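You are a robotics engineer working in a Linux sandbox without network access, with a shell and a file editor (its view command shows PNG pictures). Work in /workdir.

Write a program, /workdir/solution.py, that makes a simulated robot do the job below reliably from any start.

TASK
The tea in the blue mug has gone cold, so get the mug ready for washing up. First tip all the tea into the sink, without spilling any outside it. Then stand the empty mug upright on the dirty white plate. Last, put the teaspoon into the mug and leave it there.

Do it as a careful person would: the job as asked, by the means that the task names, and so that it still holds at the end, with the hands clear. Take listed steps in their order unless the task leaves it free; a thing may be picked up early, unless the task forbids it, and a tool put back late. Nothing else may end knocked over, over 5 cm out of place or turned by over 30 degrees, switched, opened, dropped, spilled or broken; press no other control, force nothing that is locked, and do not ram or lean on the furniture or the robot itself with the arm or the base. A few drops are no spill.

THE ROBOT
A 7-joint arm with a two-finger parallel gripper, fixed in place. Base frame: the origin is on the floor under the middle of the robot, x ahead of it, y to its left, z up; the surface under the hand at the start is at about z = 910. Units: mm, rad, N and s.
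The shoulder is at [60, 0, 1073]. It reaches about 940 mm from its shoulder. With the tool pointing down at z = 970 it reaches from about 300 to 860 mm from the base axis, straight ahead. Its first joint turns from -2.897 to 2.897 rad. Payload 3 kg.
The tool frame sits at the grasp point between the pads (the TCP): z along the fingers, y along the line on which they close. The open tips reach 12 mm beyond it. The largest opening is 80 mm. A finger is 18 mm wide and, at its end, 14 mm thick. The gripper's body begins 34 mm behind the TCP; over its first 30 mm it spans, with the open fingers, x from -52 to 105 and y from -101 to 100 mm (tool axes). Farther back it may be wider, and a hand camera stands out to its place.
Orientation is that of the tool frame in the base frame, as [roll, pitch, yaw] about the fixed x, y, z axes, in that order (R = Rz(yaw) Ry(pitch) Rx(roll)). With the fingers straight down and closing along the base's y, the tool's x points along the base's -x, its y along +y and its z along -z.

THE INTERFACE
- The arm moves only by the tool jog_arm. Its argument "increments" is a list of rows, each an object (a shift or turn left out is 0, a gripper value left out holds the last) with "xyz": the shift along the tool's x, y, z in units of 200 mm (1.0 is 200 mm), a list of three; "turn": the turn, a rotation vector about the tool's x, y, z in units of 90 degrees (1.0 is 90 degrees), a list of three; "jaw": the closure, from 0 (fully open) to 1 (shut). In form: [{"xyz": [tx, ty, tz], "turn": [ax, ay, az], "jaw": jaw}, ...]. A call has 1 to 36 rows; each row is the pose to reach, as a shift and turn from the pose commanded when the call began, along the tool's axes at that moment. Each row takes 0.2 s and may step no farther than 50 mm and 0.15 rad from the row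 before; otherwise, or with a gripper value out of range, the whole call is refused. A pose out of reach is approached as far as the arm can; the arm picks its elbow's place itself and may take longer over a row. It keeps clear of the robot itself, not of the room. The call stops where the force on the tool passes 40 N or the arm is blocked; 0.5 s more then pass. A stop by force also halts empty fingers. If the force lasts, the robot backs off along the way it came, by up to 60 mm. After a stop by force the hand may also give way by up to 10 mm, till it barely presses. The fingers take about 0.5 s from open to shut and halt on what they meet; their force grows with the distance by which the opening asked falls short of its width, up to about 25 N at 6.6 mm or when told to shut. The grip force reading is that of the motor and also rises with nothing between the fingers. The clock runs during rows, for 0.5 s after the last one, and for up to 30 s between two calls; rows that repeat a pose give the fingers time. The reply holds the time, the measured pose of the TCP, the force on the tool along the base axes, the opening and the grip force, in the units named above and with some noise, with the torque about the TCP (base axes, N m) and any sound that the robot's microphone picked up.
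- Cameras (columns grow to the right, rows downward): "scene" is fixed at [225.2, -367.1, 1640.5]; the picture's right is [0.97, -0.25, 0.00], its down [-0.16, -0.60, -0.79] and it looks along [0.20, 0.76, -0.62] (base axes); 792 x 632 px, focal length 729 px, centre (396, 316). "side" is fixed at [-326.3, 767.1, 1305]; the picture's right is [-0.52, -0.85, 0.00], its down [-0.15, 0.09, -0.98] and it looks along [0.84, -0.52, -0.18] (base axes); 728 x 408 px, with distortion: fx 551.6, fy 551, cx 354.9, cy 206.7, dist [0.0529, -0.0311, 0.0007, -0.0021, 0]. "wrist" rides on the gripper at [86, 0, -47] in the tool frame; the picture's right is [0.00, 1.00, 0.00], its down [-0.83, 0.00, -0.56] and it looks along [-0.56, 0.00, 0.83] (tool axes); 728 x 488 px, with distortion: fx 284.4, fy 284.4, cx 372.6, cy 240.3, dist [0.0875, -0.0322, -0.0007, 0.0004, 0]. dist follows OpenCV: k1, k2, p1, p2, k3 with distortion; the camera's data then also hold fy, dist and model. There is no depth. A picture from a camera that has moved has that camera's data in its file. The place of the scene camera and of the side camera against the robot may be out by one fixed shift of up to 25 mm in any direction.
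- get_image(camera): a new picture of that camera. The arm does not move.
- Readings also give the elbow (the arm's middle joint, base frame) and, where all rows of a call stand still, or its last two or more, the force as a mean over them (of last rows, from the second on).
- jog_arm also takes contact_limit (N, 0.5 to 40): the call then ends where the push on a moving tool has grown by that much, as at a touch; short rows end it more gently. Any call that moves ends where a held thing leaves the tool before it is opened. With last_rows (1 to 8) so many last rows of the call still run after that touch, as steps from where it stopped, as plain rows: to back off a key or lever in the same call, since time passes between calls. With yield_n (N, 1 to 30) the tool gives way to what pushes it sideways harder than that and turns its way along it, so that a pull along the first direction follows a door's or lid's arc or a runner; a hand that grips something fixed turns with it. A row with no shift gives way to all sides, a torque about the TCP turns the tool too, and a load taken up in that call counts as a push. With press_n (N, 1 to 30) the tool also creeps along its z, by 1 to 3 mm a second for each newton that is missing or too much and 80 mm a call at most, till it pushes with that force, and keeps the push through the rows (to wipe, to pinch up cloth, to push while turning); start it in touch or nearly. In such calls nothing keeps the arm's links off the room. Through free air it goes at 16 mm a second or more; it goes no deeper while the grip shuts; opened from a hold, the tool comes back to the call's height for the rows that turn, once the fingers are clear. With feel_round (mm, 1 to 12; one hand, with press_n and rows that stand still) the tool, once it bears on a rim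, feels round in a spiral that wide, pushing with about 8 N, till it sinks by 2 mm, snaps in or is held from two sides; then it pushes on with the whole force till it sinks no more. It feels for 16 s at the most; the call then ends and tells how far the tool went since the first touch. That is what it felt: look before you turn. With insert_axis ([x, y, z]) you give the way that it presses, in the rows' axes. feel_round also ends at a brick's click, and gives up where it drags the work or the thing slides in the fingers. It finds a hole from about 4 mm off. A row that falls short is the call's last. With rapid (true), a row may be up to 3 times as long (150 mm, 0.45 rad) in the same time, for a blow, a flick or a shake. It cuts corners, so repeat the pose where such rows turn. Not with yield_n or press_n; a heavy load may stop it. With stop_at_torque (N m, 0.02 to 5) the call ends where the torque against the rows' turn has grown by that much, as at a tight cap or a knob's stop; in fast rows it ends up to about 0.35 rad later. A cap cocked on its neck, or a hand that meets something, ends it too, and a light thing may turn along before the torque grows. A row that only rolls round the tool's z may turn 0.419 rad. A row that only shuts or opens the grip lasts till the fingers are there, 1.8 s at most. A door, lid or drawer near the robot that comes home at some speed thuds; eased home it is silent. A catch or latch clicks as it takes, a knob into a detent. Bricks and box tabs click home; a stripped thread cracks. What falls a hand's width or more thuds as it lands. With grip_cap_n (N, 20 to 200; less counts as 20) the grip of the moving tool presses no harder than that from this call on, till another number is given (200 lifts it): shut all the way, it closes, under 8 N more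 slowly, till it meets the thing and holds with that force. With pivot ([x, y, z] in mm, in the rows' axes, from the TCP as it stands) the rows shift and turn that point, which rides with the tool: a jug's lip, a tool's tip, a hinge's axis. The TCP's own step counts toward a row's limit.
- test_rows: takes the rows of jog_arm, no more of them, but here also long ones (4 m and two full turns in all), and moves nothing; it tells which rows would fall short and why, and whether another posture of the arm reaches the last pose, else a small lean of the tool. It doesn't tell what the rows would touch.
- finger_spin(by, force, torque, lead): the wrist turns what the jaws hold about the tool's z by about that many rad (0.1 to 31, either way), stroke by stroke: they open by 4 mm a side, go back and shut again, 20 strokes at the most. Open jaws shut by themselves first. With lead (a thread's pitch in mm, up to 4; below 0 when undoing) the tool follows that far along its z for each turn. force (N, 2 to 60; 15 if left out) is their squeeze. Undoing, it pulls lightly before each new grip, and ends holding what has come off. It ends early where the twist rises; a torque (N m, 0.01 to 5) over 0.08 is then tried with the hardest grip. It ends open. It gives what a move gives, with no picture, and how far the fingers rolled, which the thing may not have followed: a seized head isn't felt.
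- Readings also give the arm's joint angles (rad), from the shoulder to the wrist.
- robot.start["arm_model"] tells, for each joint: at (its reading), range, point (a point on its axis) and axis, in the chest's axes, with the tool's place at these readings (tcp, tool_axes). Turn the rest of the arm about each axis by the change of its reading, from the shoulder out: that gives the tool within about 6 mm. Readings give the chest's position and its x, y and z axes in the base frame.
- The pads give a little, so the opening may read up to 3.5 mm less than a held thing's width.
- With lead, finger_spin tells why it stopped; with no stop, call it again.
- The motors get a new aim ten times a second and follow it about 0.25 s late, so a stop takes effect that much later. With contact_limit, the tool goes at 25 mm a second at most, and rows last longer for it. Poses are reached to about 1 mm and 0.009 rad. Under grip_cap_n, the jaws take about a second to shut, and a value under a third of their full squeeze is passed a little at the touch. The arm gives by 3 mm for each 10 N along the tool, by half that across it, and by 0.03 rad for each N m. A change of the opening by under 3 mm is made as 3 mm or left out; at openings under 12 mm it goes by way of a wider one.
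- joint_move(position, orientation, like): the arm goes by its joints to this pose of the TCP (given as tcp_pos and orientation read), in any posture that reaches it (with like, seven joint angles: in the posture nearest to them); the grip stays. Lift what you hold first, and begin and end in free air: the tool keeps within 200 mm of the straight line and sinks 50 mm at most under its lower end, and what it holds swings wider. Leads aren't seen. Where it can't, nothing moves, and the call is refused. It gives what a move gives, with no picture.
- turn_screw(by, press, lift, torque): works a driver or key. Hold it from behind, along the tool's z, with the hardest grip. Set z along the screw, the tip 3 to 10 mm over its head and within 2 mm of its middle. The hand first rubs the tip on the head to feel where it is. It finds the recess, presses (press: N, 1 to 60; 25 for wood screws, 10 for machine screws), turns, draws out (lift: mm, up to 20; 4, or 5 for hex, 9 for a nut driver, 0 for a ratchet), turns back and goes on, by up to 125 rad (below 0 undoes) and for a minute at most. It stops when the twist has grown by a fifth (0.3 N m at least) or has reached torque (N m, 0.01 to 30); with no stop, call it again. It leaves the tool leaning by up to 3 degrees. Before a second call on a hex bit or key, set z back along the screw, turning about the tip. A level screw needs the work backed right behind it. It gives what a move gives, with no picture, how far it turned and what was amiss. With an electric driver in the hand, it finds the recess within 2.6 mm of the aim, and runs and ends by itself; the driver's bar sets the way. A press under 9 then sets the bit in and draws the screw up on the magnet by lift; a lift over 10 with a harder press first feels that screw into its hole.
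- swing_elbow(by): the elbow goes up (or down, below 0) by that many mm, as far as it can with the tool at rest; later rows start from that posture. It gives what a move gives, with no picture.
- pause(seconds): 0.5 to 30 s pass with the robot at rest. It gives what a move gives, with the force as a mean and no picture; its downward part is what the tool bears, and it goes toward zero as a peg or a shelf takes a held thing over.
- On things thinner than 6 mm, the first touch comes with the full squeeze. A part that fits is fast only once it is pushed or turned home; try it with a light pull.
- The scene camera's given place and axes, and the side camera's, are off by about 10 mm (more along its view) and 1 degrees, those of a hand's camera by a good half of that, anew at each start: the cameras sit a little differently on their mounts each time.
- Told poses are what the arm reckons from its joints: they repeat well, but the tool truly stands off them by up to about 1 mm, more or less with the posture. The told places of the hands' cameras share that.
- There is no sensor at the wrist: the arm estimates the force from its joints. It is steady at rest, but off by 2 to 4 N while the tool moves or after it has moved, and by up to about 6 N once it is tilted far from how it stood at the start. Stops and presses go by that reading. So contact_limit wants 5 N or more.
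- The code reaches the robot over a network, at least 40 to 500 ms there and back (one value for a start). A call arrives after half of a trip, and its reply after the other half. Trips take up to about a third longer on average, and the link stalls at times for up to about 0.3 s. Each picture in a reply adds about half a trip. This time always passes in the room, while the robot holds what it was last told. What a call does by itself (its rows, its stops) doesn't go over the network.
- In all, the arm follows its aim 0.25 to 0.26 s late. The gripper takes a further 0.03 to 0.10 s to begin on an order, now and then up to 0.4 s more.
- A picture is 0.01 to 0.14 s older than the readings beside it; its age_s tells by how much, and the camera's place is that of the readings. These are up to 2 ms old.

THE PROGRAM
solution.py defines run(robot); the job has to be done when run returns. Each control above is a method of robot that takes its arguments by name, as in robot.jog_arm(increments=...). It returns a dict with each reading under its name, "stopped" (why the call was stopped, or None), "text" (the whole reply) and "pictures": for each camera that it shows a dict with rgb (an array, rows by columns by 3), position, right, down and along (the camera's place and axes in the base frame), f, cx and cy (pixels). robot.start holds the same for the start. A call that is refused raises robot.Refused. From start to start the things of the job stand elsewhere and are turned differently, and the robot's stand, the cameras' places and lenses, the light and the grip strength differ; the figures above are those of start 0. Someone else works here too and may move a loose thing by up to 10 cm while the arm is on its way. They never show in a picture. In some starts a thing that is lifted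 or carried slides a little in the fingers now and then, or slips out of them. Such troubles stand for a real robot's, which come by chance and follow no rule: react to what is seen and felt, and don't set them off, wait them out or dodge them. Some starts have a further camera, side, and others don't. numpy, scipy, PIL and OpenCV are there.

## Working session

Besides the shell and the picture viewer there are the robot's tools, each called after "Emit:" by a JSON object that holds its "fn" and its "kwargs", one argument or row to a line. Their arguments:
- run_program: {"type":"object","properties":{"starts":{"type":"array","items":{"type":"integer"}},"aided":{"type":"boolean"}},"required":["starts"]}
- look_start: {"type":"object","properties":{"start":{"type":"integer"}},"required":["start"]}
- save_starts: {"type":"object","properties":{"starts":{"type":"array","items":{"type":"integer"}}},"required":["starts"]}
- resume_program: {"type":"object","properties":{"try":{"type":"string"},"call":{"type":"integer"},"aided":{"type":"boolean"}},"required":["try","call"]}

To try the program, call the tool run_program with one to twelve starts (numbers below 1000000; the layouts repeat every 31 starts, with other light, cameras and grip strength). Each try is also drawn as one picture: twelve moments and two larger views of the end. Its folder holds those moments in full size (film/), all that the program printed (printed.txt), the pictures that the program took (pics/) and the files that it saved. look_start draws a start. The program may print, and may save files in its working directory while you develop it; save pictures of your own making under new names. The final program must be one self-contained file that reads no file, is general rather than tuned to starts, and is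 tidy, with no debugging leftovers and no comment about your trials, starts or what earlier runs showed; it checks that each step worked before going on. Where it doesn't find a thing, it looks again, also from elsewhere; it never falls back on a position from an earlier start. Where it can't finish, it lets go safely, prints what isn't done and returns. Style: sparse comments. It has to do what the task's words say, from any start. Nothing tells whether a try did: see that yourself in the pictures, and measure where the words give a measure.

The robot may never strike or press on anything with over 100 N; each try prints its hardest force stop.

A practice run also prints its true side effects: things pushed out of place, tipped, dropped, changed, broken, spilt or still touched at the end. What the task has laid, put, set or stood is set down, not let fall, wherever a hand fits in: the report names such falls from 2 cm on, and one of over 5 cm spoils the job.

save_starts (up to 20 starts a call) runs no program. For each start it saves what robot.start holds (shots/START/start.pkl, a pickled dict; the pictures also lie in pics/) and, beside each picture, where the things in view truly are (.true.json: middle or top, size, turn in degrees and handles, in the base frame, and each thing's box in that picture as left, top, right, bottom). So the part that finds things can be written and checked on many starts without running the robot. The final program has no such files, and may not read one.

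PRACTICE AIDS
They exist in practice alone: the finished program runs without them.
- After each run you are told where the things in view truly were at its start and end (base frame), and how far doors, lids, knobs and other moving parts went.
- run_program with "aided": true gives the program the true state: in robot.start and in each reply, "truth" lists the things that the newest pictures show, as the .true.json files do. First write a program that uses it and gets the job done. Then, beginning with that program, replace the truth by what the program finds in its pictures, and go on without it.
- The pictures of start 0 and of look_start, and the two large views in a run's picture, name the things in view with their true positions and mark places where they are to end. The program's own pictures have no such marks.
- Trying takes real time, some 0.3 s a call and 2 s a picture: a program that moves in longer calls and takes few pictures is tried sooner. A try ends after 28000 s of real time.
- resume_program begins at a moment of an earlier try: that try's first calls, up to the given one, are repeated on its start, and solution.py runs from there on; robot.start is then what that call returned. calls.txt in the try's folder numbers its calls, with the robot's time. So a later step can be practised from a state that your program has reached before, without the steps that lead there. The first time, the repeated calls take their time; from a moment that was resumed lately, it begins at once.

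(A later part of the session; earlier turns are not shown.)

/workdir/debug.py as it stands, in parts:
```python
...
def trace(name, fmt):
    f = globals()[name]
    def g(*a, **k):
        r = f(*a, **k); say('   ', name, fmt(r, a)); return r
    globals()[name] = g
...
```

```bash
cd /workdir && cat > sp.sh <<'E'
#!/bin/bash
for s in "$@"; do echo == $s; f=runs/${s/_/_start}/trace.txt; grep -n "take_spoon t" $f | head -1 | cut -d: -f1 | xargs -I{} tail -n +{} $f | grep -vE "standing_mug|find_plate| t [0-9]|FAIL in choose|view from above n|find_spoons" | sed -e 's/  */ /g; s/SpoonGrip//; s/ [0-9]*s$//; s/| joints.*//' | cut -c1-${W:-130}; done
E
chmod +x sp.sh; ./sp.sh 032_132 032_131 032_126; grep SHORT runs/032_start122/trace.txt | cut -c1-200
```

```text
== 032_132
31 choose the spoon n=3 cost 4.6 legs 1 clear 15 strain 0.0 (along=34, pitch=25, opening=22)
33 touch_down 19.100000000000023 z 924.5
34 FAIL in take_spoon the spoon left the fingers tcp [358.5 57.2 55.9] w 0.0
34 SHORT {'step': 18} goal [ 586.8 462.1 1045. ] tcp [586.7 462.1 965.6] [0.6, 0.63, 0.29, 1.46, -0.64, 1.22, -1.13] 
34 FAIL in free_hand stopped in row 1: the held thing left the tool; the commanded pose is now the measured one tcp [358.4 57.2 55
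35 leaning_spoon 0.00
39 choose the spoon n=1 cost 5.1 legs 1 clear 14 strain 0.0 (along=26, pitch=12, opening=22)
41 touch_down 18.90000000000009 z 923.3
42 held_spoon [ 1.3 -10.7 58.4] 0.25 w1.4
42 choose the mug's opening n=14 cost 0.7 legs 1 clear -15 strain 0.0
42 SHORT {'step': 36} goal [ 621.9 202.9 1176.7] tcp [ 598.9 345.2 1066.9] [0.12, 0.22, 0.44, 1.87, 0.06, 0.91, -1.4] 
42 FAIL in put_in_spoon the spoon left the fingers tcp [449.6 -17.1 156.9] w 0.0
43 leaning_spoon 0.01
48 choose the spoon n=360 cost -2.2 legs 1 clear 35 strain 0.0
48 touch_down 34.89999999999998 z 932.4
49 choose the spoon n=10 cost 2.0 legs 1 clear 24 strain 0.0 (along=42, pitch=12, opening=32)
51 touch_down 18.5 z 923.5
51 SHORT {'step': 18} goal [529. 478. 964.5] tcp [528.9 478.1 964.3] [0.48, 0.58, 0.44, 1.56, -0.44, 1.2, -0.82] 
51 FAIL in take_spoon the spoon left the fingers tcp [306.2 27.7 54.3] w 0.0
52 leaning_spoon 0.00
53 choose the spoon n=6 cost 1.4 legs 2 clear 17 strain 0.0 (along=42, pitch=12, opening=32)
55 touch_down 18.09999999999991 z 923.7
56 held_spoon [ 3.5 -1.8 2.1] 0.32 w6.7
56 choose the mug's opening n=20 cost 0.7 legs 2 clear 24 strain 0.0
57 held_spoon [ 7.4 -3.7 3.1] 0.43 w6.7
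57 choose the mug's opening n=21 cost 0.5 legs 1 clear 24 strain 0.0
58 held_spoon [ 4.4 -0. 13.8] 0.42 w6.7
58 choose the mug's opening n=21 cost 0.7 legs 1 clear 23 strain 0.0
59 held_spoon [ 2.5 -0. 13.1] 0.48 w6.7
59 rim_match None
60 leaning_spoon 1.00
== 032_131
37 choose the spoon n=12 cost 3.3 legs 1 clear 25 strain 0.0 (along=26, pitch=12, opening=32)
39 touch_down 17.200000000000045 z 924.3
40 held_spoon [ 6.9 -6.4 5. ] 0.34 w8.2
40 choose the mug's opening n=21 cost 1.0 legs 2 clear 24 strain 0.0
41 held_spoon [10.7 -4.3 -2.9] 0.30 w8.2
41 choose the mug's opening n=21 cost 0.8 legs 1 clear 24 strain 0.0
42 held_spoon [ 0.4 -2.5 63.6] 0.50 w8.2
42 choose the mug's opening n=24 cost 0.4 legs 2 clear 19 strain 0.1
43 held_spoon [ 9.9 -4.3 1.4] 0.37 w8.2
43 choose the mug's opening n=21 cost 0.5 legs 1 clear 24 strain 0.0
44 held_spoon [-0.3 -7. 50.8] 0.39 w8.2
44 choose the mug's opening n=24 cost 0.5 legs 1 clear 11 strain 0.0
45 held_spoon [10.7 -2.2 -2.9] 0.41 w8.2
45 FAIL in put_in_spoon the spoon doesn't keep still in the fingers tcp [ 582.4 -170.3 259.2] w 8.2
45 choose a bare spot n=292 cost 1.3 legs 1 clear 15 strain 0.0
45 touch_down 45.200000000000045 z 923.4
46 leaning_spoon 0.20
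47 choose the spoon n=18 cost 0.9 legs 1 clear 18 strain 0.0 (along=42, pitch=40, opening=32)
49 touch_down 19.100000000000023 z 924.3
50 held_spoon [ 2.9 0. -0.5] 0.56 w6.2
50 choose the mug's opening n=24 cost 0.6 legs 2 clear 24 strain 0.0
51 held_spoon [ 2.9 0. -0.5] 0.49 w6.2
51 rim_match 0.8548272892494896
52 leaning_spoon 1.00
== 032_126
45 choose the spoon n=24 cost 0.8 legs 1 clear 28 strain 0.0 (along=42, pitch=25, opening=32)
48 choose the spoon n=10 cost 1.2 legs 1 clear 27 strain 0.0 (along=42, pitch=12, opening=32)
50 touch_down 17.600000000000023 z 923.6
51 held_spoon [ 2.3 -3.5 -1.8] 0.52 w6.2
51 choose the mug's opening n=21 cost 0.5 legs 2 clear 24 strain 0.0
52 held_spoon [ 5.2 -11.6 1.1] 0.58 w1.2
52 choose the mug's opening n=21 cost 0.4 legs 1 clear 24 strain 0.0
52 SHORT {'step': 36} goal [ 519.8 161.3 1136.1] tcp [ 520. 161.9 1135.6] [-0.69, -0.46, 0.67, 2.45, 1.4, 1.3, -1.98] 
52 FAIL in put_in_spoon the spoon left the fingers tcp [ 569.9 -203. 225.6] w 0.0
53 leaning_spoon 1.00
29    SHORT {'step': 3, 'contact_limit': 6} goal [392.1 278.  915.6] tcp [392.5 277.4 924.5] [1.55, -0.22, -0.94, 2.73, -0.45, 0.36, -2.8] | joints allow a turn about the tool's z of: [5.236, -1.222] 
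```

```bash
cd /workdir && ls && wc -l src/*.py && cat build.sh && cat src/a_head.py src/b_room.py
```

```text
aided1.py
base.py
build.sh
debug.py
dev.py
ex1.py
ex2.py
ex3.py
ex4.py
ex5.py
ex6.py
ex7.py
ex_drag.py
ex_grip.py
geo.py
heldset.pkl
kin.py
leanset.pkl
mont.py
pic.py
pics
resume.py
runs
shots
solution.py
sp.sh
src
start0
t_dim.py
t_fs.py
t_guess.py
t_h2.py
t_h3.py
t_held.py
t_hs.py
t_hs2.py
t_lean.py
t_lean2.py
t_lean3.py
t_log.py
t_mug.py
t_plan.py
t_plate.py
t_pour.py
t_rim.py
t_sink.py
t_sp0.py
t_sp1.py
t_sp2.py
t_sp3.py
t_sp4.py
t_spoon.py
t_stereo.py
tab.py
tr.sh
v
  118 src/a_head.py
   72 src/b_room.py
  271 src/c_arm.py
   92 src/d_view.py
   79 src/e_sink.py
  125 src/f_mug.py
  113 src/g_flat.py
   54 src/g_more_clutter.py
  131 src/h_held.py
  743 src/i_job.py
 1798 total
#!/bin/bash
cd /workdir; if [ "$1" = final ]; then cat src/*.py > solution.py; else cat src/*.py debug.py > solution.py; fi; python -c "import ast;ast.parse(open('solution.py').read())"
"""Tip the tea into the sink, stand the mug on the plate, put the teaspoon into the mug."""
import contextlib
import copy
import itertools
import math
from collections import namedtuple

import cv2
import numpy as np
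from scipy import ndimage
from scipy.optimize import least_squares
from scipy.spatial import cKDTree
from scipy.spatial.transform import Rotation

DEG = math.pi / 180
UP = np.array([0.0, 0.0, 1.0])
COUNTER = 910.0

# Sizes of the things, in mm.
MUG_RADIUS, MUG_HEIGHT, MUG_WALL, MUG_FLOOR = 39.0, 95.0, 4.5, 8.0
MUG_EAR = np.array([[50, 85], [62, 81], [70, 72], [73, 60], [70, 48], [62, 37], [51, 29]], float)
PLATE_RADIUS, PLATE_HEIGHT, PLATE_FLOOR = 99.0, 20.0, 6.0
SPOON_LENGTH = 140.0
# From the handle's end: distance, half width and height as it lies.
SPOON_SHAPE = np.array([[0, 1, 3], [4, 4.2, 3], [20, 4.4, 2], [40, 3.9, 5.5], [60, 3.1, 9], [80, 2.1, 12.5], [93, 2.2, 12],
                        [96, 3.2, 10], [98, 6.3, 10], [101, 9.4, 10], [107, 13, 9], [116, 14.3, 9], [125, 13.2, 8],
                        [133, 9.6, 8], [138, 5.8, 8], [141, 2, 8]])

# The fitted kitchen, from the middle of the sink: x to the right, y to the back, z above the counter.
BASIN = (-214, -190, 214, 187)
FLANGE = (-251, -223, 251, 282)
FRONT_EDGE, BACK_WALL, SIDE_WALL = -318, 308, 900
COUNTER_BOXES = np.array([
    [[-2000, FRONT_EDGE, -900], [BASIN[0], BACK_WALL, 2]],
    [[BASIN[2], FRONT_EDGE, -900], [SIDE_WALL, BACK_WALL, 0]],
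    [[FLANGE[0], FRONT_EDGE, -900], [FLANGE[2], BASIN[1], 4]],
    [[FLANGE[0], BASIN[3], -900], [FLANGE[2], BACK_WALL, 4]],
    [[BASIN[0], BASIN[1], -900], [BASIN[2], BASIN[3], -150]]], float)
WALL_BOXES = np.array([
    [[-2000, BACK_WALL, -900], [2000, 900, 2000]],
    [[SIDE_WALL, -2000, -900], [2000, 900, 2000]],
    [[265, -35, 470], [SIDE_WALL, BACK_WALL, 1500]]], float)
PIPES = [
    (27, [[0, 218, 0], [0, 218, 280]]),
    (18, [[0, 218, 280], [0, 195, 338], [0, 135, 360], [0, 72, 338], [0, 45, 280], [0, 37, 225]]),
    (16, [[0, 220, 60], [58, 222, 60], [66, 224, 160]]),
    (24, [[314, 204, 0], [314, 204, 135]]),
    (9, [[314, 204, 140], [222, 104, 137]])]

# foot: middle of the base; axis: toward the opening; ear: toward the handle.
Mug = namedtuple("Mug", "foot axis ear")
# end: end of the handle; axis: toward the bowl.
Spoon = namedtuple("Spoon", "end axis")


class Failure(Exception):
    """A step didn't work."""


class Slip(Failure):
    """A held thing moved in the fingers or left them."""


class NoWay(Failure):
    def __init__(self, goal):
        super().__init__(f"no clear way to {goal}")


def unit(v):
    return np.asarray(v, float) / (np.linalg.norm(v) + 1e-12)


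def heading(angle):
    return np.array([math.cos(angle), math.sin(angle), 0.0])


def bearing(v):
    return math.atan2(v[1], v[0])


def wrap(angle):
    return (angle + math.pi) % (2 * math.pi) - math.pi


def angle_between(a, b):
    return math.acos(np.clip(unit(a) @ unit(b), -1, 1))


def gap(a, b):
    """Distance between two points as seen from above."""
    return math.hypot(a[0] - b[0], a[1] - b[1])


def at_height(point, z):
    return np.array([point[0], point[1], z], float)


def turned(rotvec):
    return Rotation.from_rotvec(np.asarray(rotvec, float)).as_matrix()


def rotvec_of(matrix):
    return Rotation.from_matrix(matrix).as_rotvec()


def swing(a, b):
    """Shortest rotation vector that takes direction a to direction b."""
    return unit(np.cross(a, b)) * angle_between(a, b)


def pointing_down(yaw, pitch=0.0):
    """Tool axes with x at this yaw and the fingers pitched from straight down toward x."""
    c, s = math.cos(yaw), math.sin(yaw)
    return np.array([[c, s, 0], [s, -c, 0], [0, 0, -1.0]]) @ turned([0, pitch, 0])


def grid(*ranges):
    return np.stack(np.meshgrid(*ranges, indexing="ij"), -1).astype(float)


# ---------------------------------------------------------------- room

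def box_distance(points, boxes):
    excess = np.maximum(boxes[:, 0] - points[:, None], points[:, None] - boxes[:, 1])
    return (np.linalg.norm(np.maximum(excess, 0), axis=2) + np.minimum(excess.max(2), 0)).min(1)


def line_distance(points, corners):
    a, step = corners[:-1], np.diff(corners, axis=0)
    offset = points[:, None] - a
    along = np.clip((offset * step).sum(2) / (step * step).sum(1), 0, 1)
    return np.linalg.norm(offset - along[..., None] * step, axis=2).min(1)


def cylinder_distance(points, foot, axis, radius, height):
    along = (points - foot) @ axis
    side = np.linalg.norm(points - foot - along[:, None] * axis, axis=1) - radius
    end = np.maximum(-along, along - height)
    return np.hypot(np.maximum(side, 0), np.maximum(end, 0)) + np.minimum(np.maximum(side, end), 0)


def ear_points(mug):
    return mug.foot + MUG_EAR[:, :1] * mug.ear + MUG_EAR[:, 1:] * mug.axis


class Room:
    """The kitchen in the robot's frame, with the things last seen standing in it."""

    def __init__(self, x, y, yaw):
        self.origin, self.yaw = np.array([x, y, COUNTER]), yaw
        self.axes = turned([0, 0, yaw])
        self.mug = self.plate = self.spoon = None
        self.set_clutter([])

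    def set_clutter(self, things):
        self.clutter = things
        self.clutter_tree = cKDTree(np.vstack(things)) if things else None

    def local(self, points):
        return (np.asarray(points, float) - self.origin) @ self.axes

    def world(self, points):
        return np.asarray(points, float) @ self.axes.T + self.origin

    def on_counter(self, points, margin=0.0):
        x, y = np.moveaxis(self.local(points)[..., :2], -1, 0)
        basin = (x > BASIN[0] - margin) & (x < BASIN[2] + margin) & (y > BASIN[1] - margin)
        return (y > FRONT_EDGE + margin) & (y < BACK_WALL - margin) & (x < SIDE_WALL - margin) & ~basin

    def on_bare_counter(self, points, margin):
        """On the counter, and off the sink's raised flange."""
        x, y = np.moveaxis(self.local(points)[..., :2], -1, 0)
        return self.on_counter(points, margin) & ((x > FLANGE[2] + margin) | (y < FLANGE[1] - margin))

    def distance(self, points, ignore=()):
        local = self.local(points)
        found = [box_distance(local, WALL_BOXES)]
        found += [line_distance(local, np.array(pipe, float)) - radius for radius, pipe in PIPES]
        if "counter" not in ignore:
            found.append(box_distance(local, COUNTER_BOXES))
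        if self.clutter and "clutter" not in ignore:
            found.append(self.clutter_tree.query(points, distance_upper_bound=150)[0] - 2)
        if self.mug is not None and "mug" not in ignore:
            found.append(cylinder_distance(points, self.mug.foot, self.mug.axis, MUG_RADIUS, MUG_HEIGHT))
            found.append(line_distance(points, ear_points(self.mug)) - 8)
        if self.plate is not None and "plate" not in ignore:
            found.append(cylinder_distance(points, self.plate, UP, PLATE_RADIUS, PLATE_HEIGHT))
        if self.spoon is not None and "spoon" not in ignore:
            found.append(line_distance(points, self.spoon.end + np.outer([0, SPOON_LENGTH], self.spoon.axis)) - 9)
        return np.min(found, axis=0)
```

```bash
cd /workdir && cat src/c_arm.py src/d_view.py
```

```text
# ---------------------------------------------------------------- arm

def balls(radius, points):
    points = np.reshape(points, (-1, 3))
    return np.c_[points, np.full(len(points), radius)]


HAND_BALLS = np.vstack([
    balls(11, grid([-12, 12], np.linspace(-91, 91, 13), [-46])),
    balls(13, grid([-17, 17], np.linspace(-89, 89, 11), [-70, -100])),
    balls(10, grid([-43], [-16, 0, 16], [-46, -66, -86])),
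    balls(8, [[40, 0, -86], [55, 0, -78], [70, 0, -70]]),
    balls(23, [[93, 0, -57]]),
    balls(28, [[25, -58, -128]]),
    balls(48, [[0, 0, -135], [0, 0, -170]]),
    balls(54, [[0, 0, -207], [0, 0, -245]])])
# Along the forearm and along the wrist's pitch axis, from the wrist; then the radius.
FOREARM_BALLS = np.array([[0, 0, 56], [0, 75, 55], [-60, 85, 45], [-120, 75, 45], [-200, 25, 62], [-290, 0, 64]], float)


def finger_balls(opening):
    side = np.array([[7, 5, 8], [7, -6, 8], [12, -17, 9], [17, -28, 10]], float)
    return np.array([[x, sign * (opening / 2 + y), z, radius]
                     for y, z, radius in side for sign in (-1, 1) for x in (-3, 3)])


def mug_balls(mug):
    across = np.cross(mug.axis, mug.ear)
    ring = [33 * (math.cos(a) * mug.ear + math.sin(a) * across) for a in np.arange(12) * 30 * DEG]
    wall = [mug.foot + r + h * mug.axis for r in ring for h in (7, 34, 61, 88)]
    return np.vstack([balls(7, wall), balls(8, ear_points(mug))])


def spoon_balls(spoon):
    return np.vstack([balls(6, spoon.end + np.outer(np.arange(5, 95, 12), spoon.axis)),
                      balls(13, spoon.end + np.outer([105, 116, 127], spoon.axis))])


def yaw_and_lean(axes):
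    lean = swing(-UP, axes[:, 2])
    return bearing((turned(-lean) @ axes)[:, 0]), lean


def straight(start, goal, laps=0):
    """A leg maps 0..1 to a pose (position, axes); this one goes straight, with laps extra full turns."""
    (yaw0, lean0), (yaw1, lean1) = yaw_and_lean(start[1]), yaw_and_lean(goal[1])
    spin = wrap(yaw1 - yaw0) + 2 * math.pi * laps
    return lambda u: (start[0] + u * (goal[0] - start[0]),
                      turned(lean0 + u * (lean1 - lean0)) @ pointing_down(yaw0 + u * spin))


def shifted(pose, by):
    return pose[0] + by, pose[1]


def steps_needed(leg, step, turn):
    poses = [leg(u) for u in np.linspace(0, 1, 9)]
    return 8 * max(max(np.linalg.norm(b[0] - a[0]) / step, np.linalg.norm(rotvec_of(a[1].T @ b[1])) / turn)
                   for a, b in zip(poses, poses[1:]))


class Chain:
    """The arm's kinematics, from the model that the robot gives."""

    def __init__(self, start):
        model, chest = start["arm_model"], np.array(start["chest position"])
        self.zero = np.array(model["at"])
        self.low, self.high = np.array(model["range"]).T
        self.middle = (self.low + self.high) / 2
        self.points = np.array(model["point"]) + chest
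        self.axes = np.array([unit(a) for a in model["axis"]])
        self.tcp = np.array(model["tcp"]) + chest
        self.tool = Rotation.from_matrix(np.array(model["tool_axes"]).T).as_matrix()

    def forward(self, joints):
        turns = turned(self.axes * (joints - self.zero)[:, None])
        total, shift = np.eye(3), np.zeros(3)
        points, axes = np.empty((7, 3)), np.empty((7, 3))
        for i in range(7):
            points[i], axes[i] = total @ self.points[i] + shift, total @ self.axes[i]
            total = total @ turns[i]
            shift = points[i] - total @ self.points[i]
        return total @ self.tcp + shift, total @ self.tool, points, axes

    def follow(self, joints, pose, steps=10):
        """Joints nearest to the given ones that reach the pose well inside their ranges, or None."""
        for _ in range(steps):
            tcp, tool, points, axes = self.forward(joints)
            error = np.r_[(pose[0] - tcp) / 300, rotvec_of(pose[1] @ tool.T)]
            if np.abs(error).max() < 2e-3:
                return joints
            free = np.ones(7)
            jacobian = np.vstack([np.cross(axes, tcp - points).T / 300, axes.T])
            for _ in range(3):
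                part = jacobian * free
                step = part.T @ np.linalg.solve(part @ part.T + 1e-3 * np.eye(6), error)
                stuck = ((joints + step > self.high - 0.06) & (step > 0)) | ((joints + step < self.low + 0.06) & (step < 0))
                if not stuck.any():
                    break
                free[stuck] = 0
            joints = joints + step * ~stuck * min(1, 0.25 / (np.abs(step).max() + 1e-9))
        return None

    def forearm_balls(self, joints):
        _, _, points, axes = self.forward(joints)
        return np.c_[points[5] + FOREARM_BALLS[:, :2] @ axes[4:6], FOREARM_BALLS[:, 2]]


def strain(joints):
    """Zero in an easy posture; it grows as the elbow folds up, the wrist straightens or a link twists."""
    twist = max(abs(joints[2]) - 2.2, 0) + max(abs(joints[4]) - 1.6, 0)
    return 4 * max(joints[3] - 2.8, 0) + 4 * max(0.7 - joints[5], 0) + 2 * twist


Plan = namedtuple("Plan", "legs pose joints clearance strain")


class Arm:
    def __init__(self, robot):
        self.robot, self.chain = robot, Chain(robot.start)
        self.room = None
        self.load = np.empty((0, 4))
        self.read(robot.start)

    def read(self, reply):
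        self.reply = reply
        self.tcp = np.array(reply["tcp_pos"], float)
        self.axes = Rotation.from_euler("xyz", reply["orientation"]).as_matrix()
        self.joints = np.array(reply["joint angles"], float)
        self.width = reply["width"]

    @property
    def pose(self):
        return self.tcp, self.axes

    def here(self):
        return Plan([], self.pose, self.joints, math.inf, 0)

    def clearance(self, poses, touch=(), opening=None, load=None):
        """Least room round the hand at these poses; fingers and load may meet what touch names."""
        tips = np.vstack([finger_balls(self.width if opening is None else opening), self.load if load is None else load])
        least = math.inf
        for shape, ignore in ((HAND_BALLS, ()), (tips, touch)):
            centres = np.vstack([tcp + shape[:, :3] @ axes.T for tcp, axes in poses])
            least = min(least, (self.room.distance(centres, ignore) - np.tile(shape[:, 3], len(poses))).min())
        return least

    def forearm_clearance(self, postures):
        links = np.vstack([self.chain.forearm_balls(joints) for joints in postures])
        return (self.room.distance(links[:, :3]) - links[:, 3]).min()

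    def extend(self, plan, leg, **shape):
        """The plan with one more leg, or None where the joints can't follow it."""
        if plan is None:
            return None
        poses = [leg(u) for u in np.linspace(0, 1, 2 + int(steps_needed(leg, 22, 0.13)))[1:]]
        postures = [plan.joints]
        for pose in poses:
            postures.append(self.chain.follow(postures[-1], pose))
            if postures[-1] is None:
                return None
        clearance = min(plan.clearance, self.clearance(poses, **shape), self.forearm_clearance(postures[1:]))
        return Plan(plan.legs + [leg], poses[-1], postures[-1], clearance, max(plan.strain, *map(strain, postures[1:])))

    def direct(self, plan, goal, **shape):
        return plan and self.extend(plan, straight(plan.pose, goal), **shape)

    def wrist_roll(self, pose):
        """Roughly the last joint's angle, from the middle of its range, after the shorter turn to this pose."""
        spin = wrap(yaw_and_lean(pose[1])[0] - yaw_and_lean(self.axes)[0])
        return self.joints[6] - self.chain.middle[6] + wrap(bearing(pose[0]) - bearing(self.tcp)) - spin

    def effort(self, pose):
        """A cost for turning the wrist to this pose, high near the ends of its range."""
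        roll = wrap(self.wrist_roll(pose))
        return 0.25 * abs(roll - self.wrist_roll(self.pose)) + 3 * max(abs(roll) - 2.2, 0)

    def posture(self, pose):
        """Joints that reach the pose with the elbow up, or None."""
        roll = wrap(bearing(pose[0]) - yaw_and_lean(pose[1])[0] + math.pi - self.chain.middle[6])
        return self.chain.follow(np.array([bearing(pose[0]), -0.1, 0, 2.1, 0, 1.2, self.chain.middle[6] + 0.9 * roll]), pose, 30)

    def discomfort(self, pose):
        joints = self.posture(pose)
        return 4 if joints is None else strain(joints)

    def route(self, goal, enough=18.0, **shape):
        """A way through free air to the goal: straight if that is clear, else higher or round the front."""
        start = self.here()
        first, last = start.pose, goal
        ends = [self.clearance([pose], **shape) for pose in (first, last)]
        if ends[1] < 3:
            return None
        enough = min(enough, min(ends) - 1)
        roll = self.wrist_roll(last)
        laps = [n for n in sorted((0, -1, 1), key=lambda n: abs(roll - 2 * math.pi * n)) if abs(roll - 2 * math.pi * n) < 4.2]
        found = []
        for corners, n in itertools.product(self.detours(first, last), laps):
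            legs, pose = [], first
            for point, turns in corners:
                after = (point, last[1] if turns else pose[1])
                legs.append(straight(pose, after, n if turns else 0))
                pose = after
            plan = start
            for leg in legs:
                plan = self.extend(plan, leg, **shape)
            if plan is not None and plan.clearance >= min(enough, 6):
                flaw = max(enough - plan.clearance, 0) + 6 * max(plan.strain - max(strain(self.joints), strain(plan.joints)) - 0.3, 0)
                found.append((flaw, plan))
                if flaw == 0:
                    break
        return min(found, key=lambda pair: pair[0], default=(0, None))[1]

    def detours(self, first, last):
        """Corner points of possible routes; the flag marks the leg on which the hand turns."""
        a, b = first[0], last[0]
        yield [(b, True)]
        top = max(a[2], b[2])
        for z in (top, top + 18, top + 45, top + 110):
            corners = [(at_height(a, z), False), (at_height(b, z), True), (b, False)]
            yield [c for c, before in zip(corners, [a] + [c[0] for c in corners]) if c[1] or np.linalg.norm(c[0] - before) > 1]
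        for height in (160, 230):
            open_air = self.room.world([np.clip(self.room.local((a + b) / 2)[0], 150, 480), -170, height])
            yield [(open_air, True), (b, False)]
            yield [(open_air, False), (b, True)]
            if max(a[2], b[2]) < open_air[2]:
                yield [(at_height(a, open_air[2]), False), (open_air, False), (open_air, True),
                       (at_height(b, open_air[2]), False), (b, False)]

    def rows(self, poses):
        return [{"xyz": (self.axes.T @ (tcp - self.tcp) / 200).tolist(),
                 "turn": (rotvec_of(self.axes.T @ axes) / (math.pi / 2)).tolist()} for tcp, axes in poses]

    def move(self, legs, step=42.0, turn=0.13, **options):
        """Run the legs with gentle starts and stops; False if the arm was stopped or fell short."""
        for leg in legs:
            rows = steps_needed(leg, step, turn) * math.pi / 2
            calls = 1 + int(rows / 36)
            eased = (1 - np.cos(np.linspace(0, math.pi, 2 + int(rows / calls))[1:])) / 2
            for call in range(calls):
                poses = [leg((call + u) / calls) for u in eased]
                lag = self.tcp - leg(call / calls)[0], rotvec_of(self.axes @ leg(call / calls)[1].T)
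                poses = [(tcp + (1 - u) * lag[0], turned((1 - u) * lag[1]) @ axes) for (tcp, axes), u in zip(poses, eased)]
                self.read(self.robot.jog_arm(increments=self.rows(poses), **options))
                if self.reply["stopped"] or np.linalg.norm(self.tcp - poses[-1][0]) > 10 \
                        or np.linalg.norm(rotvec_of(self.axes.T @ poses[-1][1])) > 0.08:
                    return False
        return True

    def shift(self, by, **options):
        return self.move([straight(self.pose, shifted(self.pose, by))], **options)

    def unwind(self):
        """Go from a strained posture to an easy one, here or before the counter, along a path that suits the joints."""
        def toward(joints, start=self.joints):
            return lambda u: self.chain.forward(start + u * (joints - start))[:2]

        places = [self.tcp + 40 * UP] + [self.room.world([x, -270, 290]) for x in (250, 500)]
        postures = [self.posture((place, pointing_down(yaw))) for place in places for yaw in np.arange(0, 360, 60) * DEG]
        plans = [self.extend(self.here(), toward(joints)) for joints in postures if joints is not None]
        plans = [plan for plan in plans if plan and plan.clearance > 12 and strain(plan.joints) < strain(self.joints) / 2]
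        if plans:
            self.move(max(plans, key=lambda plan: plan.clearance).legs, step=30, turn=0.1)

    def grip(self, opening):
        self.read(self.robot.jog_arm(increments=[{"jaw": 1 - opening / 80}] * 4))

    def wait(self, seconds):
        self.read(self.robot.pause(seconds=seconds))


# ---------------------------------------------------------------- pictures

class View:
    """A picture with its camera. A wrist picture also knows the tool's pose and hides the fingers."""

    def __init__(self, picture, tool=None, opening=0.0):
        self.rgb = np.asarray(picture["rgb"], np.float32)
        self.told = np.array(picture["position"], float), np.array([picture[k] for k in ("right", "down", "along")], float)
        self.origin, self.axes = self.told
        self.focal = np.array([picture["f"], picture.get("fy", picture["f"])], float)
        self.centre = np.array([picture["cx"], picture["cy"]], float)
        self.lens = np.array(picture.get("dist", np.zeros(5)), float)
        self.tool, self.opening = tool, opening
        self.open = np.ones(self.rgb.shape[:2], np.float32)
        if tool is not None:
            self.hide_fingers()
        self.make_maps()

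    def remount(self, mount):
        """Apply a correction of the camera's mounting: a shift in mm and a turn in degrees, in its own axes."""
        self.origin = self.told[0] + mount[:3] @ self.told[1]
        self.axes = turned(mount[3:] * DEG) @ self.told[1]
        return self

    def make_maps(self):
        smooth = cv2.GaussianBlur(self.rgb, (0, 0), 0.8)
        level = smooth.mean(2)
        plain = (np.ptp(smooth, axis=2) < 0.4 * level) & (level > np.median(level)) & (level < 240)
        cast = np.median(smooth[plain] / level[plain][:, None], axis=0) if plain.sum() > 500 else np.ones(3)
        red, green, blue = np.moveaxis(smooth / cast, 2, 0).astype(np.float32)
        self.light = np.log(level + 8)
        self.blue = (blue - red) / (blue + red + 10)
        self.red = (red - green) / (red + green + 16)

    def hide(self, points, margin):
        pixels = self.project(points).reshape(-1, 2)
        pixels = pixels[pixels[:, 0] > -1e3]
        if len(pixels) > 2:
            outline = cv2.convexHull(np.round(pixels).astype(np.int32))
            cv2.fillConvexPoly(self.open, outline, 0)
            cv2.polylines(self.open, [outline], True, 0, 2 * margin)

    def without(self, things):
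        """A copy in which these things, each given by its points, are hidden too."""
        view = copy.copy(self)
        view.open = self.open.copy()
        for points in things:
            view.hide(points, 4)
        return view

    def hide_fingers(self):
        tcp, axes = self.tool
        half = self.opening / 2
        for sign in (-1, 1):
            tip = grid([-9, 9], sign * (half + np.array([0, 13])), [-8, 12])
            root = grid([-11, 11], sign * (half + np.array([8, 27])), [-38])
            self.hide(tcp + tip @ axes.T, 9)
            self.hide(tcp + np.vstack([tip[:, :, 0].reshape(-1, 3), root.reshape(-1, 3)]) @ axes.T, 9)

    def project(self, points):
        seen = (np.asarray(points, float) - self.origin) @ self.axes.T
        depth = np.maximum(seen[..., 2], 1e-3)
        x, y = np.clip(seen[..., 0] / depth, -9, 9), np.clip(seen[..., 1] / depth, -9, 9)
        k1, k2, p1, p2, k3 = self.lens
        square = x * x + y * y
        r2 = np.minimum(square, 2.4)
        scale = 1 + r2 * (k1 + r2 * (k2 + r2 * k3))
        bent = np.stack([x * scale + 2 * p1 * x * y + p2 * (r2 + 2 * x * x),
                         y * scale + 2 * p2 * x * y + p1 * (r2 + 2 * y * y)], -1)
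        return np.where(((seen[..., 2] > 1) & (square < 9))[..., None], self.centre + self.focal * bent, -1e4)

    def pick(self, image, pixels):
        flat = pixels.reshape(-1, 2).astype(np.float32)
        padded = np.pad(flat, ((0, -len(flat) % 1024), (0, 0))).reshape(-1, 1024, 2)
        values = cv2.remap(image, padded[..., 0], padded[..., 1], cv2.INTER_LINEAR, borderMode=cv2.BORDER_REPLICATE)
        return values.reshape(-1)[:len(flat)].reshape(pixels.shape[:-1])

    def visible(self, pixels):
        inside = ((pixels > 1) & (pixels < np.array(self.open.shape[::-1]) - 2)).all(-1)
        return inside & (self.pick(self.open, pixels) > 0.99)

    def sample(self, image, points):
        """The image's values at these points of the room, and whether each is in sight."""
        pixels = self.project(points)
        return self.pick(image, pixels), self.visible(pixels)


def slope(image, sigma):
    """Gradient per cell, as the last axis."""
    return np.stack([ndimage.gaussian_filter(image, sigma, order=order) for order in ((1, 0), (0, 1))], -1)
```

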